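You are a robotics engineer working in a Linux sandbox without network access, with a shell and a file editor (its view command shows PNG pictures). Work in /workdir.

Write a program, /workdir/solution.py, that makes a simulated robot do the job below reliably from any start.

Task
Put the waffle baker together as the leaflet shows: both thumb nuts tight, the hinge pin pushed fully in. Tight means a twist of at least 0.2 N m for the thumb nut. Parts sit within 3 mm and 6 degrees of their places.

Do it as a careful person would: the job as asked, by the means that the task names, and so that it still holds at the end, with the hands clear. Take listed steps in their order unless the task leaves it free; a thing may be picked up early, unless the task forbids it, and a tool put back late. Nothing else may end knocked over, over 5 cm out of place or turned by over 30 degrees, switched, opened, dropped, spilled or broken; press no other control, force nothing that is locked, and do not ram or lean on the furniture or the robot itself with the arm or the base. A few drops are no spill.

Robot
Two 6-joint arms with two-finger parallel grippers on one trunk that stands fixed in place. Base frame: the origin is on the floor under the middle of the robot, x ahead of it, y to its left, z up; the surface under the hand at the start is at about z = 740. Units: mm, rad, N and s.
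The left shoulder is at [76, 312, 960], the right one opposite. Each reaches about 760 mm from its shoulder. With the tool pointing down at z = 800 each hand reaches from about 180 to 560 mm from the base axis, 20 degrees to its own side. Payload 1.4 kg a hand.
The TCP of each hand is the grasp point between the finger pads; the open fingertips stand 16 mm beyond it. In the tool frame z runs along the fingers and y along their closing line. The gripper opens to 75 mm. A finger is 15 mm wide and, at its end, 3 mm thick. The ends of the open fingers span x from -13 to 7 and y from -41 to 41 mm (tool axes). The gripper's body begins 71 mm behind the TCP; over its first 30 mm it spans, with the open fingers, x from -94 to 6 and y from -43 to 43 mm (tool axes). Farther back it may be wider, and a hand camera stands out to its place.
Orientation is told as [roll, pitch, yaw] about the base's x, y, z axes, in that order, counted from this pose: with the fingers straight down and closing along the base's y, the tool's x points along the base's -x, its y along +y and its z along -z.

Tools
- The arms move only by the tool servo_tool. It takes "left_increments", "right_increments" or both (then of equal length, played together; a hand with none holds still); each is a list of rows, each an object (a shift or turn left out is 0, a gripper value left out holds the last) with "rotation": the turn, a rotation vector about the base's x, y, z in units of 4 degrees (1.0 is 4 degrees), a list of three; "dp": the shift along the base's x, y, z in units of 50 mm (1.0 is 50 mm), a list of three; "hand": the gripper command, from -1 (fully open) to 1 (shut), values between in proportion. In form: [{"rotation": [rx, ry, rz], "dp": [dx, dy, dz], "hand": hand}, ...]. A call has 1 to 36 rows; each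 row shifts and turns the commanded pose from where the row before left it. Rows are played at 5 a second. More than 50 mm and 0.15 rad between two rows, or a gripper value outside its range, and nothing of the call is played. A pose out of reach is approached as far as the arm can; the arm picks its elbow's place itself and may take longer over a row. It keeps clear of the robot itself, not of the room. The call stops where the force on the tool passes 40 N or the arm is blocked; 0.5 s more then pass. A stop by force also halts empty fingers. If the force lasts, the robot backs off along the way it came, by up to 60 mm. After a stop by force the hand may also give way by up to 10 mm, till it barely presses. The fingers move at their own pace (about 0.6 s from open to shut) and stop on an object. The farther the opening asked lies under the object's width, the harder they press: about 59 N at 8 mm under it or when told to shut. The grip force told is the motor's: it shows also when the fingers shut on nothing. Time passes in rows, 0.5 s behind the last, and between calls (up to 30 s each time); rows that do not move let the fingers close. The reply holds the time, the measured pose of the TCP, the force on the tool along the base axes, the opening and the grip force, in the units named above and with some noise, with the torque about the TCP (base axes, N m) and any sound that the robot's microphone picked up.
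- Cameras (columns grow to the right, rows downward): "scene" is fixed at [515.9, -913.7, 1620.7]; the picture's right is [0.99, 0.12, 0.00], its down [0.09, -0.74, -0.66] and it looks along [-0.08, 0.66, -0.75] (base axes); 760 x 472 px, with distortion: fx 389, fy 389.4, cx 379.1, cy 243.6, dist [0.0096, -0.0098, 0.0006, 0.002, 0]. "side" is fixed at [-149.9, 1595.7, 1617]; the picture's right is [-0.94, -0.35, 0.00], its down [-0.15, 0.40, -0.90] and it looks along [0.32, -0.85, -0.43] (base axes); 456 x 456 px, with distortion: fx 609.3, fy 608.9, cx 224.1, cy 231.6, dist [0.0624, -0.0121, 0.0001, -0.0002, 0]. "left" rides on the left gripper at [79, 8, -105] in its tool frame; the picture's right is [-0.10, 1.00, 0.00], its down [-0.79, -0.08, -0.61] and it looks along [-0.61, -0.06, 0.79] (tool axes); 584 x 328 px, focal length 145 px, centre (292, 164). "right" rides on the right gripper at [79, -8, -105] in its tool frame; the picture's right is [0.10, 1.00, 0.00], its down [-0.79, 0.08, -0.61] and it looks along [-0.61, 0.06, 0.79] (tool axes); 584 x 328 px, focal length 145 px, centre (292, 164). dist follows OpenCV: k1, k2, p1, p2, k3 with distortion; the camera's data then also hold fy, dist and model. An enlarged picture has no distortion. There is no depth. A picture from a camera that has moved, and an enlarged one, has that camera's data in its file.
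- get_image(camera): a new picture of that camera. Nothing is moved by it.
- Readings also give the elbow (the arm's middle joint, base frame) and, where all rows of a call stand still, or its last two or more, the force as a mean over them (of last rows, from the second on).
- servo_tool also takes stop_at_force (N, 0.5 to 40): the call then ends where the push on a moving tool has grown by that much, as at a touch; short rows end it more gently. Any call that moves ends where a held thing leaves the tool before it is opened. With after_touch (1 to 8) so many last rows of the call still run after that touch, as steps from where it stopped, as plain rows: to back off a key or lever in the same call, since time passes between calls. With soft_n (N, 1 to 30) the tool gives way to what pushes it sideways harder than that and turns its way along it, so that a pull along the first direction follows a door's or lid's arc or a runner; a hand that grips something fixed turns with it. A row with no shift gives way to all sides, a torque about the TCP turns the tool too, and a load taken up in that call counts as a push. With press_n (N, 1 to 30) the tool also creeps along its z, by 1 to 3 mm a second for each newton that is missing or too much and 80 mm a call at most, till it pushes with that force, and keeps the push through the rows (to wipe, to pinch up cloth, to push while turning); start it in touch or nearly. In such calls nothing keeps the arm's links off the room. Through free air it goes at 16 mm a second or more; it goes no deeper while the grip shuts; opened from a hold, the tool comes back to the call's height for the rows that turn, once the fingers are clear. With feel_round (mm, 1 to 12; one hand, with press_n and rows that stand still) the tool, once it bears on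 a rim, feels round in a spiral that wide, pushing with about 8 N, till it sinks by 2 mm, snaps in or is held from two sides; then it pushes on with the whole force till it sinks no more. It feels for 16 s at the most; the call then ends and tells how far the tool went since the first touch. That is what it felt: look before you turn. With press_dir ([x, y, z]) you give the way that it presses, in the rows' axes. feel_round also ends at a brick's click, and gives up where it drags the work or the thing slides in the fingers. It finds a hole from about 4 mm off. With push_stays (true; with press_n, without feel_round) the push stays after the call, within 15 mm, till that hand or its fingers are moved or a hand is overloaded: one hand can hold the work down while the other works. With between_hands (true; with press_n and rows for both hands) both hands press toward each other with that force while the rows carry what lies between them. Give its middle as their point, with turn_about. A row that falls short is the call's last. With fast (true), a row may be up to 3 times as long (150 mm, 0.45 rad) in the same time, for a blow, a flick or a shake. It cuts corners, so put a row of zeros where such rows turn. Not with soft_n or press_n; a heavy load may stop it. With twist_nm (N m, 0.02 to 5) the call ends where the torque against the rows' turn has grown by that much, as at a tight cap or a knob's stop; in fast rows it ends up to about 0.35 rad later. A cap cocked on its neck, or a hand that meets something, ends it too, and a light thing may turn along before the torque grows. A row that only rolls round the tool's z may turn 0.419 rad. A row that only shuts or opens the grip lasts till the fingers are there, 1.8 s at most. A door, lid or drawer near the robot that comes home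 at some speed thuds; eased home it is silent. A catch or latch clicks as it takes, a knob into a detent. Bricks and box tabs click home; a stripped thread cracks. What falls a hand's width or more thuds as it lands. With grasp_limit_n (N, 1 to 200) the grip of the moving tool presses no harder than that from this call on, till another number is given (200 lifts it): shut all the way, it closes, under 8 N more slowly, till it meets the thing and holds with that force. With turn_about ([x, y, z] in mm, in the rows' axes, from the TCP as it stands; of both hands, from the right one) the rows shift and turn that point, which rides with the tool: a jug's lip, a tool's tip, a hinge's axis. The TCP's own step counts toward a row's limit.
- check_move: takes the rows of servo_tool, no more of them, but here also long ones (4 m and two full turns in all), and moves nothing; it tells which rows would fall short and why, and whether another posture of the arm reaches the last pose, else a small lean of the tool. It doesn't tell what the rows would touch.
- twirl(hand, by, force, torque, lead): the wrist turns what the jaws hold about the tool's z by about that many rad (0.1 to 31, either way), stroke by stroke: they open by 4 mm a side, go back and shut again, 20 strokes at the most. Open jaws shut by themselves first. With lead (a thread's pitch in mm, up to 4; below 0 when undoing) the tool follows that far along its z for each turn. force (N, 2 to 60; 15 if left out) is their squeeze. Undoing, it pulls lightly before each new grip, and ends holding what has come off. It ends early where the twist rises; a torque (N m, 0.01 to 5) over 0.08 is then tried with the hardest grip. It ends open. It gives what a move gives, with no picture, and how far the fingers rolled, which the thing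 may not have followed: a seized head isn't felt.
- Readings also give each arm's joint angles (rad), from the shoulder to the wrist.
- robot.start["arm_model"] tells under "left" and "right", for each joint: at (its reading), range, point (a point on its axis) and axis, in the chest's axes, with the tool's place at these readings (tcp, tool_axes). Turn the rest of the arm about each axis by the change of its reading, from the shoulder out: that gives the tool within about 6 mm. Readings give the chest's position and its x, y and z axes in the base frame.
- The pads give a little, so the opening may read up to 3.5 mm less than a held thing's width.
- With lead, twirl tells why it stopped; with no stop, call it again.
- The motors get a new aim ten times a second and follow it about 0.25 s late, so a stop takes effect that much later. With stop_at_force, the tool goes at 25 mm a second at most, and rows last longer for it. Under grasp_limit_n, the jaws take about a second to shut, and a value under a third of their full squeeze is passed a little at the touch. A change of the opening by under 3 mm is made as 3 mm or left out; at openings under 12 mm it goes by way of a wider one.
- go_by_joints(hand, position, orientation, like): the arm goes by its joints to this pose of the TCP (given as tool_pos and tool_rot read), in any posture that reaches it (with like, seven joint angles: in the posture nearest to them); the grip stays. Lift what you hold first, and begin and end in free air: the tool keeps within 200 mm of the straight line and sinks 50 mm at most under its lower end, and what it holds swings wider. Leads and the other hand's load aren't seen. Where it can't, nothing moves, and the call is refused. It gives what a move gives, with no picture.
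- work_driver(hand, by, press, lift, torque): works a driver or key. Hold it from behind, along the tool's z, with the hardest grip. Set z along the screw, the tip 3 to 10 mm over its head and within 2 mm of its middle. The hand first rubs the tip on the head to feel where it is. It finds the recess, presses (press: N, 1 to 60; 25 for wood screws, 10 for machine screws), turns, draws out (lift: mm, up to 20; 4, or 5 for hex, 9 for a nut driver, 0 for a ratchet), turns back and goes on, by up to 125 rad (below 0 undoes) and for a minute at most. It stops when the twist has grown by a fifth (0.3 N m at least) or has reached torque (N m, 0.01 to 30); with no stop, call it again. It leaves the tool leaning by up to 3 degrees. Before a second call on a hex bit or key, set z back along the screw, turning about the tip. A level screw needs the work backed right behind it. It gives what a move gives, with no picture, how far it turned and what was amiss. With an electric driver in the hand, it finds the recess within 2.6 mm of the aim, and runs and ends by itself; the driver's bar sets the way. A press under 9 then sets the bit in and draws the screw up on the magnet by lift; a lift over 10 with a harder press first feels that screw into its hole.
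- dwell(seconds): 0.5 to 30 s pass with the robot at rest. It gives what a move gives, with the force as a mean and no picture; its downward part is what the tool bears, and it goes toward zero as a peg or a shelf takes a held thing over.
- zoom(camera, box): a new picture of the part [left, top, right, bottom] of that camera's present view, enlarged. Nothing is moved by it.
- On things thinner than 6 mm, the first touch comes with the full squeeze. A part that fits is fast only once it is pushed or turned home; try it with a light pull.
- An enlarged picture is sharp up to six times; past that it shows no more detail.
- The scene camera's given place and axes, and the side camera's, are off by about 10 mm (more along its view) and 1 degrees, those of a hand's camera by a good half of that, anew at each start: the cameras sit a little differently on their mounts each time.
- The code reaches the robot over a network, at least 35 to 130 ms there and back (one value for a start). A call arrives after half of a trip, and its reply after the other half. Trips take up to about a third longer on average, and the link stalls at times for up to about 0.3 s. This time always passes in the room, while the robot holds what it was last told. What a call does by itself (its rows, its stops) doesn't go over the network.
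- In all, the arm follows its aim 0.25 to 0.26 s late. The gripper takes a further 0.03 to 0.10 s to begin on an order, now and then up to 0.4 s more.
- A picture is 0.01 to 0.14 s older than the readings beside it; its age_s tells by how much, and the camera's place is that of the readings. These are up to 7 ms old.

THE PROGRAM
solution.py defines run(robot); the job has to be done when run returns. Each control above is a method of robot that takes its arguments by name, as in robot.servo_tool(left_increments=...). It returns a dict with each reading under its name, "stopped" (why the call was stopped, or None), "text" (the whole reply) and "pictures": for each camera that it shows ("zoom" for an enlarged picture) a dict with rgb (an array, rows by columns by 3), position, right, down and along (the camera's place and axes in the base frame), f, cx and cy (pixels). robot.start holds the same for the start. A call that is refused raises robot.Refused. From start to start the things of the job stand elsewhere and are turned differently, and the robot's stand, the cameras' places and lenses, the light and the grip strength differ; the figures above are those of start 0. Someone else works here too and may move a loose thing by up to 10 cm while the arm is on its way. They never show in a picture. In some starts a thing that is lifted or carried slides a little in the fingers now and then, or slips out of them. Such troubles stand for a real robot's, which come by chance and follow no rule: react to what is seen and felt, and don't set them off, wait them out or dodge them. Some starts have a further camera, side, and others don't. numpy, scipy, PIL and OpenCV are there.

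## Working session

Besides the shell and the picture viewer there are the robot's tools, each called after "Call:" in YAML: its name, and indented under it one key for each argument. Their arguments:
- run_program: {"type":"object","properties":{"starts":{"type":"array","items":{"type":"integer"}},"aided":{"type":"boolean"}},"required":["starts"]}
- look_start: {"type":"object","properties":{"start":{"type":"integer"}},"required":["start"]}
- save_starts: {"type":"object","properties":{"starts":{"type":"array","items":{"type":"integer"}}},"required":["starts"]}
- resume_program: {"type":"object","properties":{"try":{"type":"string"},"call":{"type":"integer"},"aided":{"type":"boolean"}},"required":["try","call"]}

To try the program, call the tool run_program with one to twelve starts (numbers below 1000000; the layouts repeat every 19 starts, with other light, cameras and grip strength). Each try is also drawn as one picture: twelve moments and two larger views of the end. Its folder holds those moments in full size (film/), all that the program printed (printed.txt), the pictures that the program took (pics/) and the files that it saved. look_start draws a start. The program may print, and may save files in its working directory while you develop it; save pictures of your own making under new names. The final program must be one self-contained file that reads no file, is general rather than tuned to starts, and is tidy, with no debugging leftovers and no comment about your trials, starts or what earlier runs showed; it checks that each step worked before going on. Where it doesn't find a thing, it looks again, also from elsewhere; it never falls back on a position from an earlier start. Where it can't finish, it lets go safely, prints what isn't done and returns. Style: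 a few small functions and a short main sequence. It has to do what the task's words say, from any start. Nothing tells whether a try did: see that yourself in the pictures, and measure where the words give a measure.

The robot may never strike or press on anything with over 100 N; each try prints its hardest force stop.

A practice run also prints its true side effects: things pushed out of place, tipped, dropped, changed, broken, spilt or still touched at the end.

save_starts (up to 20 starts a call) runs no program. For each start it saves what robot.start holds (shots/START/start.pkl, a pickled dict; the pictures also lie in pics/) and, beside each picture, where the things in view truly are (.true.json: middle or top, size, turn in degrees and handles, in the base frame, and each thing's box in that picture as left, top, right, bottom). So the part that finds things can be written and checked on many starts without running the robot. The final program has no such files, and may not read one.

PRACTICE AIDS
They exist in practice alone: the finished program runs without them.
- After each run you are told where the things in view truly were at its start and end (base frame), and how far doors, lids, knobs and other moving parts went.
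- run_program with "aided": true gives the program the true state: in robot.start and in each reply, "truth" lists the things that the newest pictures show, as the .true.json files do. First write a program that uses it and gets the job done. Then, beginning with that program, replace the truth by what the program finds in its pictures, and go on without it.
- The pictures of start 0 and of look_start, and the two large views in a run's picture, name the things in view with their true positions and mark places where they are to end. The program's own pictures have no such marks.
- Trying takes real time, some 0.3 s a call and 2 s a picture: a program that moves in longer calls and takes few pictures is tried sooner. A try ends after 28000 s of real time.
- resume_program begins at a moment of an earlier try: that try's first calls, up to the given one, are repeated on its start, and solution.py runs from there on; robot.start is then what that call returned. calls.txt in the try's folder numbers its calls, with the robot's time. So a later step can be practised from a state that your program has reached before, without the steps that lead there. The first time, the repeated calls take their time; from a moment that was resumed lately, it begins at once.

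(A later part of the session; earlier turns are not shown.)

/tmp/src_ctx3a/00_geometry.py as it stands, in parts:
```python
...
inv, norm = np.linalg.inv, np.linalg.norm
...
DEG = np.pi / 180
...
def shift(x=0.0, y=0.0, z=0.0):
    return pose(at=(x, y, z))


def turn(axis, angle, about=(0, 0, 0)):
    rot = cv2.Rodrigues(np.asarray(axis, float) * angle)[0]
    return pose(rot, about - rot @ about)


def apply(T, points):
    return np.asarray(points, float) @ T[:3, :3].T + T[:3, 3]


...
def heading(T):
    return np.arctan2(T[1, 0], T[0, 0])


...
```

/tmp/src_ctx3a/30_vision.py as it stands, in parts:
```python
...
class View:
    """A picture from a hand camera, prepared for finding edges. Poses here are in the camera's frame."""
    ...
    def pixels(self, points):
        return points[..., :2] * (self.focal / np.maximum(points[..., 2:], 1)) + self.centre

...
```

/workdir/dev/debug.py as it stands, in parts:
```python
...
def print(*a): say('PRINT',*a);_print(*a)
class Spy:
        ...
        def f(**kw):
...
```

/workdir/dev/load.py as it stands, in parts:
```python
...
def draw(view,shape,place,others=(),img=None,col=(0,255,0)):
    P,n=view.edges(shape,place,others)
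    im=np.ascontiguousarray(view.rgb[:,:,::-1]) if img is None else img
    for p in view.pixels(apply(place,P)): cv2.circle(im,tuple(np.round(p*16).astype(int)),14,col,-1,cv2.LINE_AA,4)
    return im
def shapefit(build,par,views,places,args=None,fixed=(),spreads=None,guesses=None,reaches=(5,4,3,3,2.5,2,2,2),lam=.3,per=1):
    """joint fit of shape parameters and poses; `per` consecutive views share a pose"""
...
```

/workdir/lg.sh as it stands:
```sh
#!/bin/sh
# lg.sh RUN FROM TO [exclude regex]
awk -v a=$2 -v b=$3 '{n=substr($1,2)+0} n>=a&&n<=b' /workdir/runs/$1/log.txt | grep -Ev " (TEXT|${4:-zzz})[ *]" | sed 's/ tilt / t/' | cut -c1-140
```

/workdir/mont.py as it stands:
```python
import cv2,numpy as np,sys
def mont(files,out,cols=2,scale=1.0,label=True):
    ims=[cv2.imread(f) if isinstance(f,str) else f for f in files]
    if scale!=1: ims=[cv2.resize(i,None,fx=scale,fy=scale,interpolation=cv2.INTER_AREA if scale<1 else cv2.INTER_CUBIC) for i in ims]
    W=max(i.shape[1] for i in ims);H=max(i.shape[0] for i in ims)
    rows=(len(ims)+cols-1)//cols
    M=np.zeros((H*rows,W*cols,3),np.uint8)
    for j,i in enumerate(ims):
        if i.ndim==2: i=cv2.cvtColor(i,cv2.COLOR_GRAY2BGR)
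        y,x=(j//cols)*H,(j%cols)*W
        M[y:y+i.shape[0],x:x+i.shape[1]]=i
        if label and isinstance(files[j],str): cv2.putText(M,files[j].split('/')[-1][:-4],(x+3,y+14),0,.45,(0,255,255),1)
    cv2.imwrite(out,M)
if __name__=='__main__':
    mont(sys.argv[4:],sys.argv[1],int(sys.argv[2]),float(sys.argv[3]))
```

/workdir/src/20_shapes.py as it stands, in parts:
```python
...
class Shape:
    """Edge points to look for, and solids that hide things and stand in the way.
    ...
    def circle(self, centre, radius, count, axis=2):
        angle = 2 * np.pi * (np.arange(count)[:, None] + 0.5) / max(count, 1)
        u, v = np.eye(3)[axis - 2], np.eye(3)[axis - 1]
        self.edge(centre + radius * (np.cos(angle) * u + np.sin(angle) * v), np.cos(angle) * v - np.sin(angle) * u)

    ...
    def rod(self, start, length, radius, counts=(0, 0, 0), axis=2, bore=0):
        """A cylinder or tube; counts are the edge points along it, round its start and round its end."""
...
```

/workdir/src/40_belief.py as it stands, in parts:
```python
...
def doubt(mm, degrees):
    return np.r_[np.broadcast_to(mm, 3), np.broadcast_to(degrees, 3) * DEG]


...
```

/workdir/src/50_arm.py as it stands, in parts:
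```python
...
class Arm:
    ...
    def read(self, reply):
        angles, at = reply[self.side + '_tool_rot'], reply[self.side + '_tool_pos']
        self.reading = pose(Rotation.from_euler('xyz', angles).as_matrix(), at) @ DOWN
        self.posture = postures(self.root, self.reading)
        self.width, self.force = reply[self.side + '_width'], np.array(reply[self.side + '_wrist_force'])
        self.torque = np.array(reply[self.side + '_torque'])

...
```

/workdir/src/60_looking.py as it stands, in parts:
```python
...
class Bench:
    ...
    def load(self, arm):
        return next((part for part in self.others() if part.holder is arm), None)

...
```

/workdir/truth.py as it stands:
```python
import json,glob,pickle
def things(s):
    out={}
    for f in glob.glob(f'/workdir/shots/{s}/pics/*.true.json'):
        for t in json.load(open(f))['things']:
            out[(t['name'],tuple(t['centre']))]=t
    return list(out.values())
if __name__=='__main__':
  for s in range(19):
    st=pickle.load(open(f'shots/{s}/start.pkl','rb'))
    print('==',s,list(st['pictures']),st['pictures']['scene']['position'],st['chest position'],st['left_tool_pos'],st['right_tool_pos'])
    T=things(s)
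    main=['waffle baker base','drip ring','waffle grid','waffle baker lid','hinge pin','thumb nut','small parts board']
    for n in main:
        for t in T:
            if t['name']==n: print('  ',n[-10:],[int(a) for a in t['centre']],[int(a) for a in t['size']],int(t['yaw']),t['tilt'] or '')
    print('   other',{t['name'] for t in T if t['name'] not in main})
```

```bash
cd /workdir && ./lg.sh 026_start22 550 592 'base|ring|lid|grid|nut'; R=runs/026_start22; ls $R/o2[4-6]*.jpg >/dev/null; n=$(grep -m1 '^c57[0-9] o.* r pin' $R/log.txt | cut -d' ' -f2 | tr -d o); echo $n; python3 mont.py v/m.png 3 0.8 $(for i in -3 0 1 4 5 6 7 16 17; do printf "$R/o%03d.jpg " $((n+i)); done)
```

```text
c550 o246 l pin q0.44 n124 inn [5.9 -2.5 3.9 -0.3 -1.9 -0.5] at [-210.6 144.5 10.4 1 4.3 79.2] err [-2 3.8 1.6] t45
c550 ROUTE pin right [-9.5 0 9.8 0 -45 0]
c553 o247 r pin q0.44 n107 inn [-1.8 -0.5 3.5 -0.1 0.4 0.4] at [-210.6 143.8 11.3 1.1 4.7 79.5] err [-2 3.2 2.2] t45
c555 o248 r pin q0.53 n99 inn [-2.9 -0.5 1 0 0.1 0.2] at [-210.7 143.2 11.6 1.1 4.7 79.5] err [-1.9 2.7 2.5] t45
c557 DOWN [0.3 -0.6 -0.4 -0.1 0.2 0.2] [-0.1 0.5 1]
c558 GRIP 15.30 [0.6 -0.5 -0.2 -0.2 0.2 -0.1] [-1.8 -2.4 0.5]
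c560 o249 r pin* WIDE q0.66 n22 inn [1.6 0.1 -2.6 0 11.1 4.1] at [-210 144 30.8 1.9 16 84.1] err [-3.5 2.5 -4.6] t46
c560 HELD 15.30 [-2.4 -0.4 1.8 0.5 -10.9 -3.9]
c562 o250 r pin* q0.46 n22 inn [4.7 0 0 -0.9 0.1 -0.1] at [96.9 -112 81 -40.6 0.4 89.8] err [3 12.2 -6.2] t12
c566 o253 r pin* q0.45 n21 inn [1.8 0.3 -0.1 -0.9 0 -0.3] at [97.5 -115.6 80.6 -41.2 0.1 89.4] err [4.1 9.2 -6.3] t12
c567 o254 l pin* q0.22 n106 inn [-4.4 -0.6 -4.4 -11.3 0.5 -3.3] at [97.5 -115.5 80.6 -41.2 0.1 89.4] err [4.1 9.2 -6.4] t12
c567 INS 0 d 77.59 miss 2.43 pressed 0.63 [0.5 -0.3 0.5]
c569 o255 r pin* q0.46 n21 inn [1.3 0 -0.1 -0.2 -0.1 -0.2] at [97.4 -96.5 78.5 -40.7 -0.1 90] err [4 10.7 -7.4] t12
c570 o256 l pin* q0.19 n105 inn [-4.6 -1.5 -3.2 -4.6 0.1 -1.3] at [97.4 -96.5 78.5 -40.7 0 90] err [4 10.7 -7.4] t12
c570 INS 1 d 58.56 miss 0.34 pressed -0.69 [-6.4 -1.3 0.7]
c572 o257 r pin* q0.45 n21 inn [1.1 0 -0.1 0 0 0] at [97.4 -94.6 79 -40.7 0 90.1] err [3.5 10.5 -6.9] t12
c573 o258 l pin* q0.19 n109 inn [-4 -1.3 -2.3 -5.2 0.2 -2.5] at [97.4 -94.5 79 -40.7 0 90.1] err [3.5 10.5 -7] t12
c573 INS 2 d 56.64 miss 0.75 pressed 0.28 [-4 -1.5 0.6]
c575 o259 r pin* q0.46 n21 inn [1 0 0 -0.1 0 -0.1] at [97.1 -91.5 78 -40.1 0.3 90.1] err [3.6 11.4 -7.1] t12
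c576 o260 l pin* q0.18 n109 inn [-2.6 -1 -0.3 -3.1 0.3 -1.4] at [97.1 -91.5 78 -40.1 0.3 90.1] err [3.6 11.4 -7.1] t12
c576 INS 3 d 53.60 miss 0.64 pressed 0.14 [-4 -1.5 -1]
c578 o261 r pin* q0.48 n21 inn [1.3 0 -0.1 0 0 -0.1] at [98.6 -77.3 80.8 -40.5 -0.2 90.1] err [3.4 11.7 -7] t13
c579 o262 l pin* q0.21 n92 inn [-3.1 -1.1 -0.5 -1.9 0.2 -1.6] at [98.6 -77.2 80.8 -40.5 -0.2 90.1] err [3.3 11.8 -7.1] t13
c579 INS 4 d 39.33 miss 3.05 pressed 0.20 [-2.2 -0.5 3.5]
c581 o263 r pin* q0.49 n21 inn [1.2 0 -0.1 0 0 0] at [100.9 -63.2 83.5 -41.1 -0.2 90] err [3.1 11.9 -7.4] t13
c582 o264 l pin* q0.24 n83 inn [-3.5 -0.9 -0.9 -1.4 0.1 -2.2] at [100.9 -63.2 83.5 -41.1 -0.2 89.9] err [3 12 -7.4] t13
c582 INS 5 d 25.32 miss 6.60 pressed -0.14 [-1 -1.7 2.3]
c584 o265 r pin* q0.50 n21 inn [1.1 0 -0.1 0 0 0] at [101.9 -49.7 86 -42.2 -0.5 90.1] err [2.5 11.4 -6.8] t13
c585 o266 l pin* q0.24 n98 inn [-3.1 -1.2 -0.4 -1.5 0.1 -1.9] at [101.9 -49.7 86 -42.2 -0.5 90.1] err [2.4 11.5 -6.8] t13
c585 INS 6 d 11.76 miss 9.44 pressed 0.16 [8.5 0.3 1.7]
c587 o267 r pin* q0.49 n21 inn [1.2 0 -0.1 0 0 0] at [104.6 -37.1 88.3 -42.6 -0.5 89.7] err [2.9 12.4 -7.4] t12
c588 o268 l pin* q0.18 n93 inn [-2.3 -1.1 1.3 -0.8 0.1 0.6] at [104.6 -37.1 88.3 -42.6 -0.5 89.7] err [2.9 12.4 -7.4] t12
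c588 INS 7 d -0.82 miss 13.12 pressed 1.12 [1 -2.3 6.1]
c591 o269 r pin q0.40 n92 inn [-8.3 -7.7 4.7 -0.7 -1 1.9] at [105.1 -41.1 92.3 -43.2 0.1 92.1] err [1.9 6.3 -0.7] t15
c592 o270 l pin q0.37 n120 inn [1.8 0 0.7 0 -0.4 0.7] at [104.6 -39.1 93.4 -43.2 0 92.6] err [0.8 7.9 0.4] t15
c592 SITS pin 1.26 16.83
c592 PRINT Mishap: the pin does not sit.
257
```

View /workdir/v/m.png

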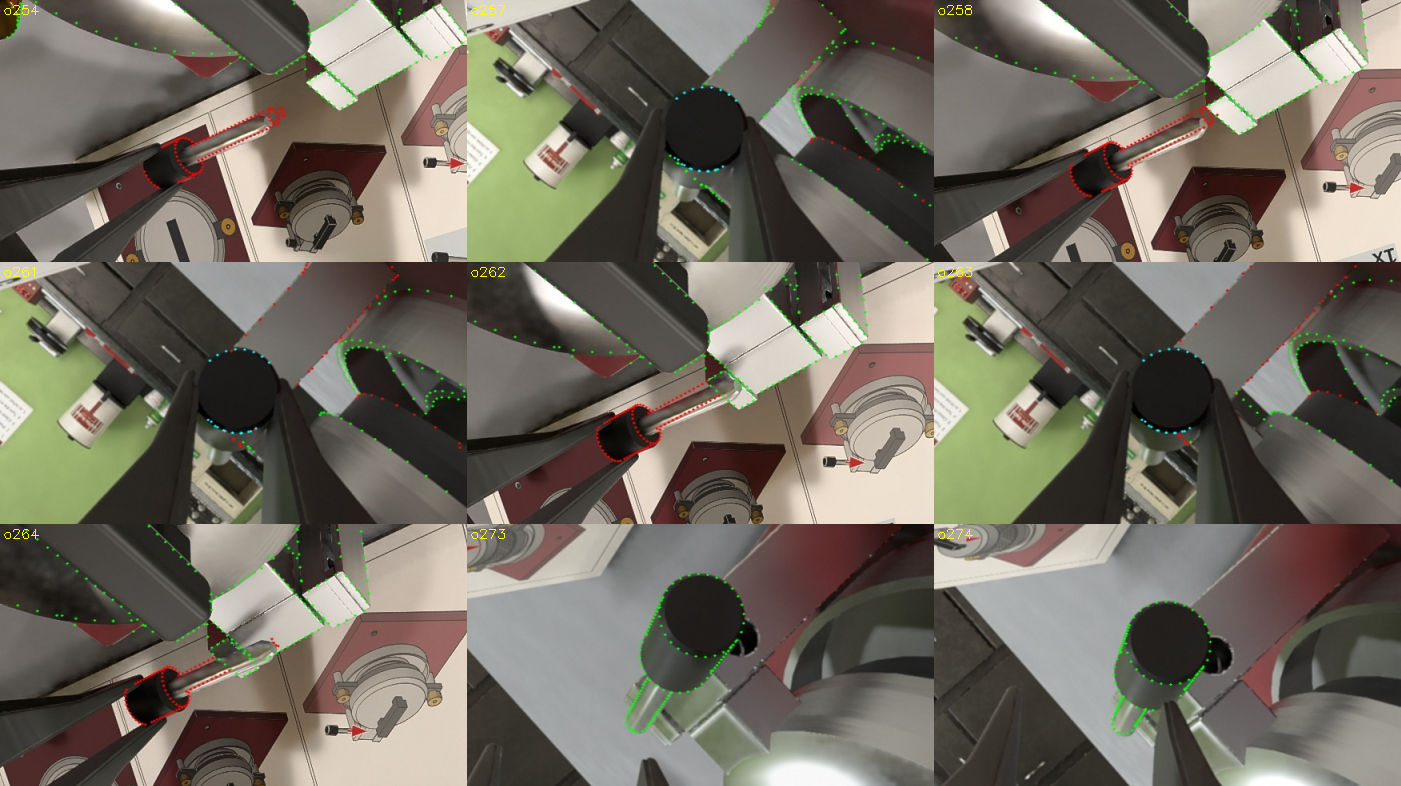

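```bash
cd /workdir && ./lg.sh 026_start24 513 548 'base|ring|lid|grid|nut'; ./lg.sh 026_start24 549 735 | grep 'INS\|STOP\|HELD' | awk '{if($2=="INS") printf "(%s %s %s) ",$5,$7,$9; else print}'; echo; echo LID; ./lg.sh 026_start24 370 491 | grep INS | awk '{printf "(%s %s %s) ",$5,$7,$9}'; echo;  ./lg.sh 026_start25 286 327 'base|ring|lid|grid|board'; ./lg.sh 026_start25 50 60 'base|lid|grid|board'; sed -n '326,327p' runs/026_start25/calls.txt
```

```text
c513 o234 l pin q0.53 n121 inn [0.5 -1.5 3.1 -0.3 1.9 1.7] at [-127.5 219.9 9.6 0 7.1 38.6] err [-3 -2.6 -0.5] t5
c513 ROUTE pin right [-9.1 0 10.3 0 -40 0]
c516 o235 r pin q0.50 n106 inn [-0.1 -1.4 4.9 0 -0.6 -0.2] at [-127 219.1 11.2 0 6.9 38.5] err [-2.7 -3.2 1.2] t5
c520 o236 r pin q0.52 n101 inn [-1.6 -0.5 0.9 0 -0.2 0] at [-127.3 218.8 11.6 0 6.7 38.5] err [-2.9 -3.5 1.5] t5
c524 DOWN [-1.7 -0.2 -0.1 0 -0.1 0.2] [-0.1 0.9 1.4]
c525 GRIP 15.40 [-1.6 0 -0.2 0 -0.1 0.2] [0 0.4 1]
c527 o237 r pin* q0.50 n46 inn [-0.1 0.4 -0.3 0 -1.3 -0.3] at [-127.6 219.3 33.9 0 5.6 38.1] err [-2.1 -3.1 3.4] t5
c527 HELD 15.40 [1.2 -0.3 1.4 0.1 1.2 0.1]
c529 o238 r pin* q0.43 n45 inn [-0.4 0 0.1 -0.1 -0.1 0.2] at [97 -111.9 83.7 -39.9 0.4 89.8] err [-3.7 -8.8 0.3] t40
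c533 o241 r pin* q0.41 n45 inn [-0.3 0 0.1 0 0 0.2] at [96.1 -113.9 84.7 -39.7 0.5 89.9] err [-4.8 -9.2 1.2] t40
c534 o242 l pin* q0.32 n101 inn [2.6 -0.2 -2.8 0 -0.3 0] at [96.7 -110.3 83.7 -39.7 0.4 90] err [-4.1 -5.7 0.3] t40
c534 INS 0 d 72.37 miss 5.38 pressed -0.45 [0.9 0.6 2]
c536 o243 r pin* WIDE q0.45 n53 inn [1.7 0.2 -0.6 0.2 -3.2 -1.2] at [97.7 -99.7 77.6 -39.9 -3.2 91.2] err [-3.2 -3.2 1] t40
c537 o244 l pin* q0.35 n99 inn [2.2 0.3 4.1 2.7 0 -0.1] at [97.6 -100.9 78 -37.2 -3.2 91.1] err [-4.6 -4.2 1.4] t40
c537 INS 1 d 63.06 miss 3.57 pressed -0.94 [0.2 -0.4 2]
c539 o245 r pin* WIDE q0.42 n46 inn [-3.8 -0.2 1.5 -0.9 3.5 0.2] at [95.5 -102.3 75.2 -39.5 1.5 88.4] err [-4.4 -7.4 1.3] t42
c540 o246 l pin* q0.29 n63 inn [-0.2 -0.4 -5.8 5.2 -0.3 1.1] at [96.1 -98.8 74.3 -34.3 1.6 88.9] err [-3.7 -3.9 0.4] t42
c540 INS 2 d 60.96 miss 5.81 pressed -1.66 [-1 0 -0.4]
c542 o247 r pin* q0.40 n46 inn [-2.2 0.1 0.6 6.3 -0.2 0.7] at [95.5 -101.8 77.6 -32.5 1.1 90.2] err [-4.3 -5.7 0.9] t46
c543 o248 l pin* q0.38 n73 inn [-1.2 -1.2 -4 0.4 -0.5 0.7] at [95.8 -100.4 77.2 -32 1.1 90.4] err [-4 -4.2 0.5] t46
c543 INS 3 d 62.47 miss 3.02 pressed -0.95 [3.9 0.1 -0.9]
c545 o249 r pin* WIDE q0.45 n54 inn [1.2 0 -0.6 -0.1 -3 0] at [98.6 -99.2 78.9 -37.9 -2.1 91.7] err [-4.7 -2.4 0.8] t52
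c546 o250 l pin* q0.37 n102 inn [3 0.8 5 4.4 -0.2 -0.6] at [98.3 -100.3 79.1 -33.4 -2.4 91.4] err [-5 -3.3 1.1] t52
c546 INS 4 d 62.47 miss 3.67 pressed -0.00 [0.7 0.1 0.1]
c548 o251 r pin* WIDE q0.52 n47 inn [-4.2 0.2 1.7 0.2 3.3 0] at [95.6 -102 79.6 -37.6 1.9 88.6] err [-5.5 -6.7 0.6] t56
(61.18 1.38 -1.82) (58.82 3.28 -0.51) (61.62 3.37 0.29) (61.53 4.02 -0.24) (63.04 1.31 -0.25) (59.42 3.72 -0.34) (59.71 1.82 0.37) (60.09 1.46 0.16) (59.87 3.25 -0.92) (61.73 2.04 -0.76) (59.09 1.98 -0.23) (59.53 1.40 -0.01) (60.27 1.78 -0.98) (61.68 4.40 0.06) (61.27 4.11 -0.03) (60.95 1.42 0.42) (60.65 6.89 -0.24) (61.04 18.13 -2.80) (61.68 25.71 -5.69) (60.66 24.96 -11.28) (63.12 21.60 -11.86) (62.65 19.79 -15.84) (62.80 16.94 -19.10) (63.68 14.75 -19.57) (64.03 16.40 -21.14) c622 STOP stopped in row 4 (right hand): the force on the tool passed its limit at 41 N (the readings are from after the stop); the commande
(63.54 29.42 0.03) (64.38 27.87 -2.17) (63.56 19.67 -4.81) (67.84 10.69 -4.59) (66.89 9.96 -3.62) (67.42 12.52 -2.59) (66.35 11.75 -3.07) (64.80 9.08 -5.41) (65.58 8.90 -5.44) (67.46 9.68 -3.64) c685 HELD 15.40 [-1.4 -0.2 0.5 0.2 -4.6 -0.8]
(81.74 10.98 3.55) (67.05 5.72 4.04) (63.69 2.43 4.09) (60.23 0.81 3.74) (58.06 0.74 3.50) (54.29 1.45 2.22) (42.70 1.59 4.68) (27.64 1.31 3.80) (13.79 1.48 3.83) (3.99 1.26 7.88) (3.49 1.21 12.65) (3.19 1.16 17.10) (3.13 1.23 21.41) 
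LID
(37.54 6.13 -6.90) (31.05 1.83 -5.18) (22.08 1.89 -7.22) (24.29 1.31 -8.26) (28.13 2.50 -5.26) (26.20 1.10 -4.72) (23.66 1.10 -5.00) (23.17 0.74 -6.17) (21.85 1.58 -5.50) (24.07 0.34 -5.33) (20.44 1.64 -6.02) (24.60 1.83 -6.31) (23.73 1.31 -7.11) (23.75 1.09 -7.57) (23.78 1.09 -7.91) (24.98 0.73 -6.69) (24.73 1.01 -5.36) (24.88 0.96 -4.65) (22.35 1.23 -4.46) (22.40 0.87 -6.00) (21.32 2.89 -4.60) (22.84 1.02 -7.32) (25.01 0.78 -6.70) (23.06 1.82 -6.25) (25.31 0.64 -6.38) (24.53 1.03 -4.80) (23.00 0.26 -5.84) (22.07 0.22 -4.19) (19.32 0.71 -4.37) (10.35 0.68 -5.96) (5.28 1.27 -4.13) (1.47 0.61 -1.42) (1.17 0.87 0.62) (1.15 0.50 2.97) 
c286 DONE left thumb nut
c286 ROUTE nut left [-3.5 2 22.3 0 -15 -30]
c288 o131 l nut q0.04 n70 inn [0.5 3.2 -2.9 0.2 0.1 0.1] at [21.9 364.9 -0.1 0 -0.2 4.9] err [30.1 264.8 -59.4] t0
c288 PRINT Mishap: the nut is not where it was.
c310 o140 l nut q0.54 n70 inn [2.2 -1 -1.3 -0.2 0 0] at [-283 329.2 -1.3 -0.1 -0.3 4.3] err [-10.2 5.2 0.6] t0
c312 o141 l nut q0.56 n63 inn [1.2 0.1 -1.4 -0.4 -0.2 0] at [-283.1 328.5 -2.2 -0.1 -0.3 5.6] err [-10.4 4.6 -0.3] t0
c312 ROUTE nut right [0 -4.7 22.1 0 -35 90]
c315 o142 r nut q0.52 n76 inn [-1.6 1.4 9.9 0.5 0.2 0.1] at [-284.7 328.7 3.4 -0.1 -0.2 5.6] err [-11.8 4.8 5.3] t0
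c319 o143 r nut q0.50 n78 inn [-0.5 -1 1.3 0.1 0.2 0.1] at [-284.7 328.5 3.9 -0.1 -0.2 5.6] err [-11.9 4.6 5.8] t0
c323 DOWN [-0.8 0.7 0.9 -0.1 0.2 0] [-1.5 -2.1 0.9]
c324 GRIP 24.40 [-1.2 1.2 0.7 0 0 -0.1] [2 3.8 2]
c326 o144 r nut* q0.56 n47 inn [-1.5 0.2 1.2 0.5 0.3 0] at [-286.4 327.5 26.9 -0.1 0 5.7] err [-12.5 5.7 7.9] t0
c326 HELD 24.40 [0.2 1.1 -1 -0.5 -0.3 0]
c327 STOP stopped in row 5 (right hand): the held thing left the tool; the commanded pose is now the measured one
c327 PRINT Mishap: the right hand was stopped on its way.
c50 o22 l ring q0.58 n297 inn [-1.2 -2.2 0.5 -0.1 -0.1 -0.2] at [-66.6 225.4 0.1 -0.1 -0.2 4.1] err [-6.8 4.3 0.2] t0
c52 DOWN [0.2 0.4 -0.3 0 0.2 0.2] [-0.8 0.4 2.5]
c53 GRIP 2.20 [0.6 -0.6 -0.3 0 0.1 0.1] [0 0 1.4]
c55 o23 l ring* q0.55 n264 inn [1.4 -1.3 0.4 0.4 -0.1 -0.1] at [-66.7 225 21.7 0.3 0.3 3.9] err [-6.9 3.9 0.8] t1
c55 HELD 2.20 [-1.7 0.7 -0.4 -0.3 0.1 -0.1]
c56 STOP stopped in row 10 (left hand): the held thing left the tool; the commanded pose is now the measured one
c56 PRINT Mishap: the left hand was stopped on its way.
326 542.6 s zoom
327 544.9 s servo_tool
```

```bash
cd /workdir && cat >> dev/load.py <<'E'
def observations(run,name=None):
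    O=pickle.load(open(f'/workdir/runs/{run}/obs.pkl','rb'));Zs=sorted(glob.glob(f'/workdir/runs/{run}/pics/*_zoom.png'),key=lambda f:int(f.split('/')[-1].split('_')[0]))
    for o in O: o['file']=Zs[o['no']-1] if o['no']<=len(Zs) else None;o['run']=run
    return [o for o in O if name in(None,o['name']) and o['file']]
def view_of(o): return View(dict(o['args'][0],rgb=cv2.imread(o['file'])[:,:,::-1]),o['args'][1])
E
cat > dev/pinfit.py <<'E'
exec(open('/workdir/dev/load.py').read())
O=[]
for s in (20,21,22,24,25,26,28,31):
    oo=observations(f'026_start{s}','pin');print(s,len(oo),len(glob.glob(f'/workdir/runs/026_start{s}/pics/*_zoom.png')))
    O+=[o for o in oo if not o['held'] and o['q']>.4 and abs((o['cam']@o['T'])[2,3]-750)<9 and o['T'][2,3]<300 and s not in(31,)]
print(len(O))
def build(p):
    s=Shape()
    s.rod((-10.5,0,0),p['hl'],p['hr'],(12,28,28),axis=0)
    s.rod((-10.5+p['hl'],0,0),p['se']+10.5-p['hl'],p['sr'],(20,0,0),axis=0)
    s.circle((67,0,0),p['tr'],12,axis=0)
    return s
V=[view_of(o) for o in O];G=[]
for o in O:
    w=o['cam']@o['T'];G.append(inv(o['cam'])@shift(*w[:3,3])@turn(Z,heading(w))@turn(Y,5*DEG))
par,pl=shapefit(build,dict(hl=21.5,hr=8.55,se=62,sr=3.5,tr=1.8),V,G,fixed=('se',),spreads=[np.diag(doubt(20,(.1,1,5))**2)]*len(V),guesses=G,reaches=(6,5,5,4,4,3,3,2.5,2.5,2,2))
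ims=[]
for v,T,o in sorted(zip(V,pl,O),key=lambda e:-e[0].focal/e[1][2,3])[:18:2]:
    im=draw(v,build(par),T);P=v.pixels(apply(T,[[-10,0,0],[67,0,0]]));c=P.mean(0);h=max(abs(P[0]-P[1]).max()/2+55,60)
    ims.append(cv2.resize(cv2.getRectSubPix(im,(int(2*h),int(2*h)),tuple(c)),(440,440),interpolation=cv2.INTER_CUBIC))
cv2.imwrite('v/m.png',np.vstack([np.hstack(ims[i:i+3]) for i in (0,3,6)]))
E
python3 dev/pinfit.py
```

```text
20 3 61
21 74 339
22 64 328
24 141 380
25 2 187
26 2 73
28 79 275
31 104 288
24
{'hl': 21.06, 'hr': 8.71, 'se': 62.0, 'sr': 3.86, 'tr': 1.68} res 0.33 sd [0.04 0.02 0.01 0.05]
```

View /workdir/v/m.png

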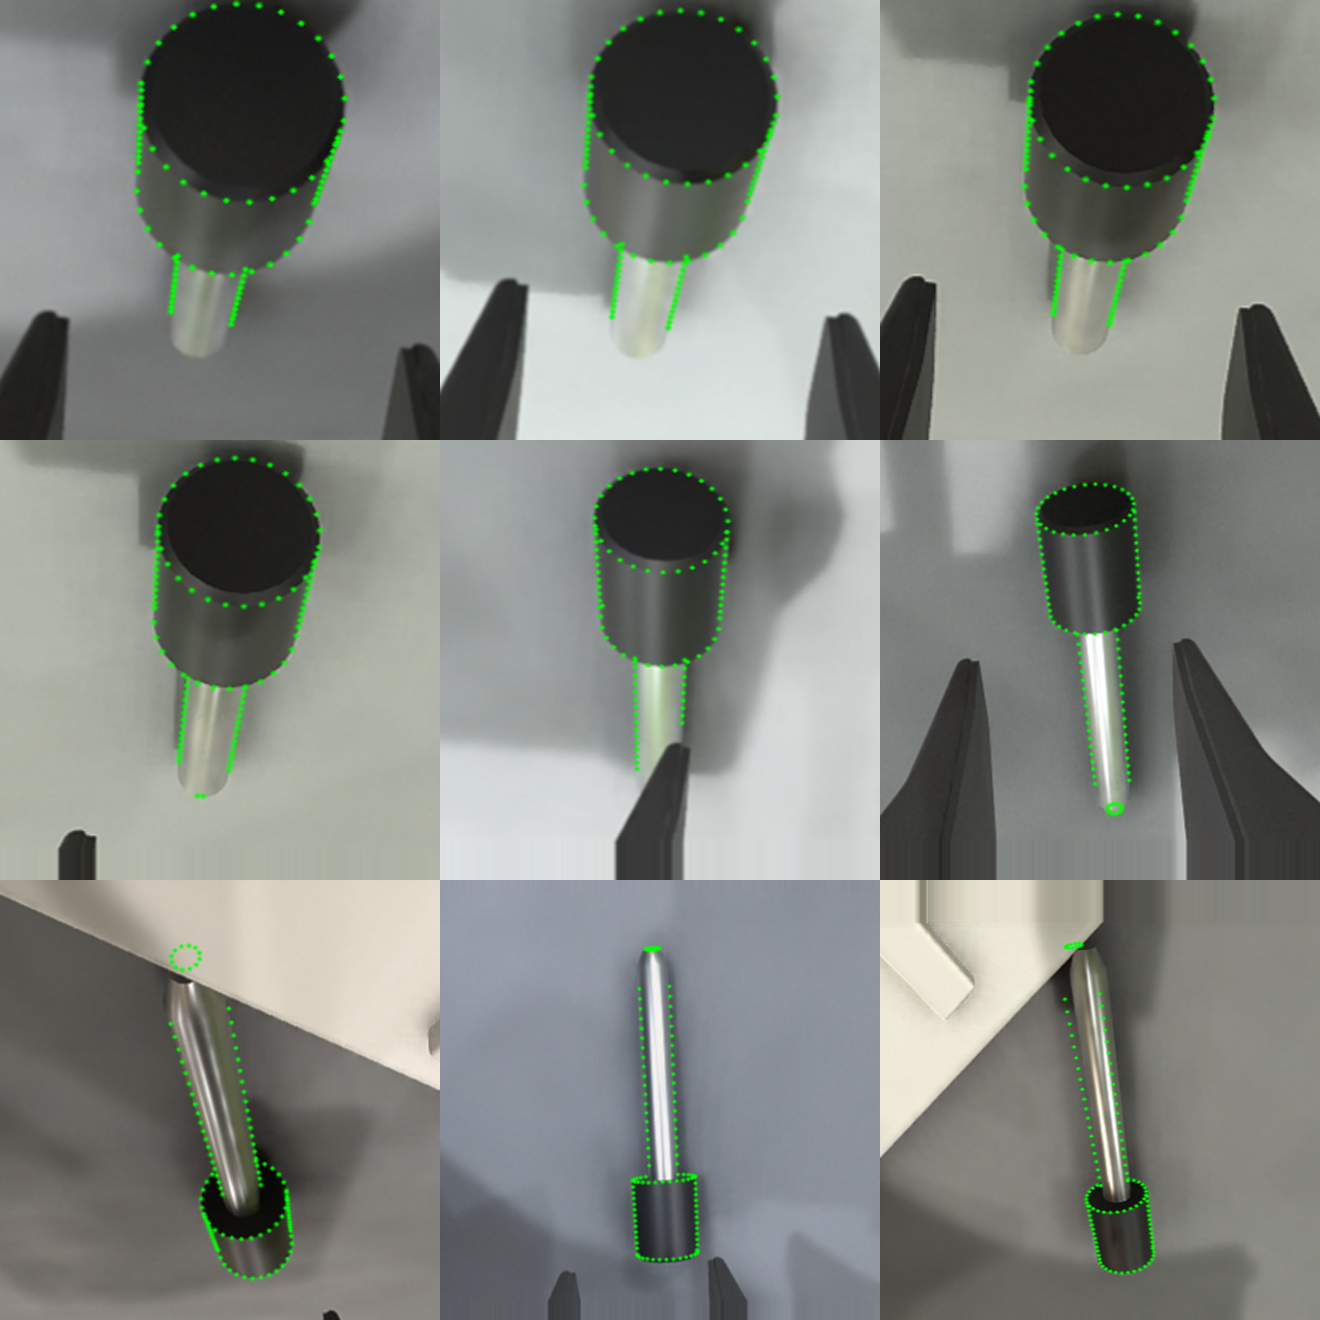

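```bash
cd /workdir && wc -l src/*.py && cat src/00*.py src/10*.py src/20*.py
```

```text
   74 src/00_geometry.py
   47 src/10_kinematics.py
  188 src/20_shapes.py
  155 src/30_vision.py
   80 src/40_belief.py
  128 src/50_arm.py
  121 src/60_looking.py
   75 src/70_planning.py
   74 src/75_finding.py
  119 src/80_routes.py
  125 src/85_handling.py
   79 src/88_screwing.py
   71 src/90_main.py
 1336 total
"""Assembles the waffle baker: drip ring, grid, two thumb nuts, lid, hinge pin.

Edge models of the parts are fitted to enlarged pictures from the hand cameras. One Kalman filter holds the
poses of the parts and the errors of the arms, so every look also calibrates the arm that took it.
Poses are 4 x 4 matrices; lengths are in mm, and angles in rad unless they are called degrees.
"""
import itertools

import cv2
import numpy as np
from scipy.spatial.transform import Rotation

inv, norm = np.linalg.inv, np.linalg.norm
X, Y, Z = np.eye(3)
DEG = np.pi / 180
TABLE = 740.0


class Trouble(Exception):
    """A step has not worked."""


# ---------------------------------------------------------------- poses

def unit(v):
    return v / np.maximum(norm(v, axis=-1, keepdims=True), 1e-9)


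def pose(rot=np.eye(3), at=(0, 0, 0)):
    T = np.eye(4)
    T[:3, :3], T[:3, 3] = rot, at
    return T


def shift(x=0.0, y=0.0, z=0.0):
    return pose(at=(x, y, z))


def turn(axis, angle, about=(0, 0, 0)):
    rot = cv2.Rodrigues(np.asarray(axis, float) * angle)[0]
    return pose(rot, about - rot @ about)


def apply(T, points):
    return np.asarray(points, float) @ T[:3, :3].T + T[:3, 3]


def exp(twist):
    return pose(cv2.Rodrigues(np.asarray(twist[3:], float))[0], twist[:3])


def log(T):
    return np.r_[T[:3, 3], Rotation.from_matrix(T[:3, :3]).as_rotvec()]


def gap(start, end):
    """The shift and the turn, in the room's axes, that lead from one pose to another."""
    return np.r_[end[:3, 3] - start[:3, 3], Rotation.from_matrix(end[:3, :3] @ start[:3, :3].T).as_rotvec()]


def moved(T, step):
    return pose(exp(step)[:3, :3] @ T[:3, :3], T[:3, 3] + step[:3])


def heading(T):
    return np.arctan2(T[1, 0], T[0, 0])


def tilt(T):
    return np.arccos(np.clip(T[2, 2], -1, 1))


DOWN = turn(Y, np.pi)


# ---------------------------------------------------------------- kinematics
# A posture is: swing, shoulder, elbow, wrist pitch, wrist side, roll. All zero is arm straight up, tool down from it.

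UPPER, FORE, WRIST = 264.0, np.hypot(245, 60), 74.0
FORE_BEND = np.arctan2(245, 60)
TCP_OFFSET = np.array([44.0, 0, 166.3])
JOINT_LOW = np.array([-2.5, -1.53, 0.3, -1.53, -1.53, -2.05])
JOINT_HIGH = np.array([2.5, 2.05, 2.7, 1.53, 1.53, 2.05])
JOINT_AXES = np.array([Z, Y, Y, Y, X, Z])


def joint_frames(root, posture):
    """The frames of the six joints and, last, of the TCP."""
    swing, shoulder, elbow, pitch, side, roll = posture
    frames = [pose(at=root) @ turn(Z, swing)]
    frames.append(frames[-1] @ shift(20) @ turn(Y, shoulder))
    frames.append(frames[-1] @ shift(z=UPPER) @ turn(Y, elbow))
    frames.append(frames[-1] @ shift(z=FORE) @ turn(Y, pitch - np.pi / 2 - FORE_BEND))
    frames.append(frames[-1] @ shift(z=-WRIST) @ turn(X, side))
    frames.append(frames[-1] @ turn(Z, roll))
    return frames + [frames[-1] @ DOWN @ shift(*TCP_OFFSET)]


def postures(root, poses, least_bend=-np.inf):
    """The posture for each pose of the TCP. Where that is out of reach, the elbow's bend sinks below zero if it may."""
    rot = poses[..., :3, :3]
    centre = poses[..., :3, 3] - rot @ TCP_OFFSET - root
    swing = np.arctan2(centre[..., 1], centre[..., 0])
    out = np.stack([np.cos(swing), np.sin(swing), 0 * swing], -1)
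    across = np.cross(Z, out)
    along, (x_across, y_across, z_across) = rot[..., 2], np.einsum('...i,...ij->j...', across, rot)
    lean = np.arctan2((along * out).sum(-1), -along[..., 2])
    r = (centre * out).sum(-1) - 20 - WRIST * np.sin(lean)
    z = centre[..., 2] + WRIST * np.cos(lean)
    cosine = (r * r + z * z - UPPER ** 2 - FORE ** 2) / (2 * UPPER * FORE)
    elbow = np.maximum(np.arccos(np.clip(cosine, -1, 1)) - np.maximum(cosine - 1, 0), least_bend)
    shoulder = np.arctan2(r, z) - np.arctan2(FORE * np.sin(elbow), UPPER + FORE * np.cos(elbow))
    pitch = np.pi / 2 + FORE_BEND - lean - shoulder - elbow
    side = np.arcsin(np.clip(z_across, -1, 1))
    return np.stack([swing, shoulder, elbow, pitch, side, np.arctan2(-x_across, y_across)], -1)


def joint_room(posture):
    """How far a posture is from the nearest joint limit."""
    return np.minimum(posture - JOINT_LOW, JOINT_HIGH - posture).min(-1)



# ---------------------------------------------------------------- shapes

class Shape:
    """Edge points to look for, and solids that hide things and stand in the way.

    Its tint, a mix of red, green and blue, is stronger at the tinted points than at the plain ones.
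    """

    def __init__(self, tint=None, tinted=None, plain=None):
        self.edges, self.boxes, self.rods = np.zeros((0, 10)), [], []
        self.tint, self.tinted, self.plain = tint, tinted, plain

    def edge(self, points, along, radius=0, outward=(0, 0, 0)):
        """With a radius, the points lie on the axis of a round bar, or of a rounded corner that faces outward."""
        along, outward = (unit(np.broadcast_to(v, points.shape)) for v in (along, outward))
        for side in (radius, -radius) if radius else (0,):
            self.edges = np.r_[self.edges, np.c_[points, along, outward, np.full(len(points), side)]]

    def line(self, start, end, count, *rounding):
        way = np.subtract(end, start)
        self.edge(start + np.outer(0.05 + 0.9 * (np.arange(count) + 0.5) / max(count, 1), way), way, *rounding)

    def circle(self, centre, radius, count, axis=2):
        angle = 2 * np.pi * (np.arange(count)[:, None] + 0.5) / max(count, 1)
        u, v = np.eye(3)[axis - 2], np.eye(3)[axis - 1]
        self.edge(centre + radius * (np.cos(angle) * u + np.sin(angle) * v), np.cos(angle) * v - np.sin(angle) * u)

    def box(self, low, high, counts=(0, 0, 0), radius=0):
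        self.boxes.append((np.add(low, 0.3 * radius), np.add(high, -0.3 * radius)))
        self.wires(np.add(low, radius), np.add(high, -radius), counts, radius)

    def wires(self, low, high, counts, radius=0):
        for corner in sorted(set(itertools.product(*zip(low, high)))):
            for axis in np.flatnonzero(np.equal(corner, low)):
                along = np.arange(3) == axis
                self.line(corner, np.where(along, high, corner), counts[axis],
                          radius, np.where(np.equal(corner, low), -1, 1) * ~along)

    def rod(self, start, length, radius, counts=(0, 0, 0), axis=2, bore=0):
        """A cylinder or tube; counts are the edge points along it, round its start and round its end."""
        end = start + length * np.eye(3)[axis]
        self.rods.append((np.array(start, float), length, radius, axis, bore))
        self.line(start, end, counts[0], radius)
        for centre, count in ((start, counts[1]), (end, counts[2])):
            self.circle(centre, radius, count, axis)
            self.circle(centre, bore, count if bore else 0, axis)

    def outline(self, eye):
        points, along, outward, radius = np.split(self.edges, (3, 6, 9), 1)
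        aside = np.sign(radius) * unit(np.cross(along, points - eye))
        real = (aside * outward).sum(1) >= 0.7 * norm(outward, axis=1) * norm(aside, axis=1)
        return (points + abs(radius) * aside)[real], along[real]

    def hides(self, points, eye, skin=0.35):
        """Which points lie behind one of the solids."""
        rays = eye - points + 1e-6
        hidden = np.zeros(len(points), bool)
        for low, high in self.boxes:
            a, b = (low + skin - points) / rays, (high - skin - points) / rays
            hidden |= np.maximum(np.minimum(a, b).max(1), 0) < np.minimum(np.maximum(a, b).min(1), 1)
        for start, length, radius, axis, bore in self.rods:
            a, b = (start[axis] + [[skin], [length - skin]] - points[:, axis]) / rays[:, axis]
            origin, ray = np.delete(points - start, axis, 1), np.delete(rays, axis, 1)
            square = (ray * ray).sum(1)
            nearest = -(origin * ray).sum(1) / square
            miss = (origin * origin).sum(1) / square - nearest ** 2
            outer, inner = (np.sqrt(np.maximum(r * r / square - miss, 0)) for r in (radius - skin, bore and bore + skin))
            enter = np.maximum(np.maximum(np.minimum(a, b), 0), nearest - outer)
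            leave = np.minimum(np.minimum(np.maximum(a, b), 1), nearest + outer)
            hidden |= (enter < leave) & ((enter < nearest - inner) | (leave > nearest + inner))
        return hidden

    def distance(self, points):
        """How far each point is from the nearest solid."""
        beyond = [np.maximum(low - points, points - high) for low, high in self.boxes]
        for start, length, radius, axis, bore in self.rods:
            out, up = norm(np.delete(points - start, axis, -1), axis=-1), points[..., axis] - start[axis]
            beyond.append(np.stack([np.maximum(out - radius, bore - out if bore else -radius),
                                    np.maximum(-up, up - length)], -1))
        return np.min([norm(np.maximum(d, 0), axis=-1) + np.minimum(d.max(-1), 0) for d in beyond], 0)


# The baker's frame: origin on the table under the heater, x toward the hinge, y toward the post with the blind hole.
STUDS = np.array([[0, 100.0, 74], [0, -100, 74]])
HINGE = np.array([97.2, -26.9, 78.3])
PIN_TIP = np.array([67.0, 0, 0])
DARK, RED, GOLD = np.array([[-1, 0, 0], [1, -1, 0], [0, 1, -1]], np.float32)


def hoop(radius, z, count=12):
    angle = np.arange(count) * 2 * np.pi / count
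    return np.c_[radius * np.cos(angle), radius * np.sin(angle), np.full(count, z)]


def base_shape():
    shape = Shape(RED, hoop(105, 22) * [0.15, 1, 1] - 125 * X, hoop(35, 50))
    shape.box((-150, -118, 4), (118, 118, 22), (30, 30, 0), 5.5)
    shape.rod((0, 0, 22), 24, 50, (4, 30, 50))
    shape.rod((0, 0, 46), 4, 46, (0, 0, 50))
    for y in STUDS[:, 1]:
        shape.rod((0, y, 22), 28, 8, (6, 0, 16))
        shape.rod((0, y, 50), 24, 2.9, (8, 0, 0))
        shape.circle((0, y, 74), 2.3, 6)
    shape.box((89.5, -26.9, 22), (110.1, -17.2, 89), (5, 3, 10))
    shape.box((89.5, 17.2, 22), (110.1, 33.6, 89), (5, 4, 10))
    for y in (-26.9, -17.2, 17.2):
        shape.circle((HINGE[0], y, HINGE[2]), 4.7, 10, axis=1)
    return shape


def ring_shape():
    shape = Shape()
    shape.rod((0, 0, 0), 20, 87, (3, 0, 70), bore=84)
    shape.rod((0, 0, 0), 3, 85, bore=51.1)
    shape.rod((0, 0, 0), 11, 54.1, (0, 0, 50), bore=51.1)
    for radius, z in ((87, 0), (84, 3), (51.1, 0)):
        shape.circle((0, 0, z), radius, 50)
    return shape


def grid_shape():
    shape = Shape(DARK, hoop(55, 12, 20), hoop(100, 0))
    shape.rod((0, 0, 0), 18, 70, (3, 0, 70), bore=66)
    shape.rod((0, 0, 0), 8, 70, (0, 50, 0))
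    for low, high, hole in ((69, 113, 100), (-113, -69, -100)):
        shape.box((-12.9, low, 0), (12.9, high, 9.7), (8, 10, 2))
        shape.circle((0, hole, 9.7), 3.9, 16)
    shape.wires((-1.7, -65, 14.5), (1.7, 65, 14.5), (0, 16, 0))
    shape.wires((-65, -1.7, 14.5), (65, 1.7, 14.5), (16, 0, 0))
    for x, y in itertools.product((-57, -42, -27, -12, 12, 27, 42, 57), repeat=2):
        if np.hypot(x, y) < 59:
            shape.wires((x - 3.7, y - 3.7, 14), (x + 3.7, y + 3.7, 14), (1, 1, 0))
    return shape


def lid_shape():
    shape = Shape(DARK, hoop(5, 56, 6), hoop(55, 28))
    shape.rod((0, 0, 0), 21, 75, (3, 70, 70))
    shape.rod((0, 0, 21), 7, 60)
    shape.rod((0, 0, 28), 7, 40)
    shape.box((71, -15.9, 5.5), (107.3, 15.9, 24.6), (12, 10, 4))
    for y in (-15.9, 15.9):
        shape.circle((97, y, 15), 4.7, 10, axis=1)
    shape.box((-40.3, -9.3, 47), (49.2, 9.3, 61), (24, 6, 3), 2)
    return shape


def nut_shape():
    shape = Shape(GOLD, hoop(10, 11), hoop(25, 11))
    shape.rod((0, 0, 6.3), 12.7, 13.1, (7, 30, 30))
    shape.rod((0, 0, 0), 6.3, 8, (3, 16, 0))
    shape.circle((0, 0, 19), 3.1, 10)
    return shape


def pin_shape():
    """The origin is in the middle of the head, and x runs toward the tip."""
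    shape = Shape(DARK, hoop(5, 0, 6), hoop(21, 0))
    shape.rod((-10.5, 0, 0), 21.5, 8.55, (12, 28, 28), axis=0)
    shape.rod((11, 0, 0), 51, 3.5, (20, 0, 14), axis=0)
    shape.circle(PIN_TIP, 1.8, 6, axis=0)
    return shape


def board_shape():
    """The white board that the small parts lie on or near."""
    shape = Shape(-DARK, hoop(35, 8), hoop(100, 0))
    shape.box((-75, -50, 0), (75, 50, 8), (24, 16, 0), 1)
    return shape


# The corners of a finger in the tool's frame, y counted from its pad: first along its outline as the camera sees it.
FINGER = np.array([[3, 23.9, -46], [5, 7.2, -10], [7, 1.1, 16], [7, 0, 16], [-8.5, -0.3, 14.2], [-63, 3, -46],
                   [8, 4.5, -62], [3, 28, -58], [-94, 4, -56], [-94, 28, -62]])


def fingers(width):
    return [(FINGER + [0, width / 2, 0]) * [1, side, 1] for side in (1, -1)]


def finger_shape(width):
    shape = Shape()
    for corners in fingers(width):
        for start, count in ((0, 12), (1, 12), (2, 2), (3, 3), (4, 12)):
            shape.line(corners[start], corners[start + 1], count)
    return shape
```

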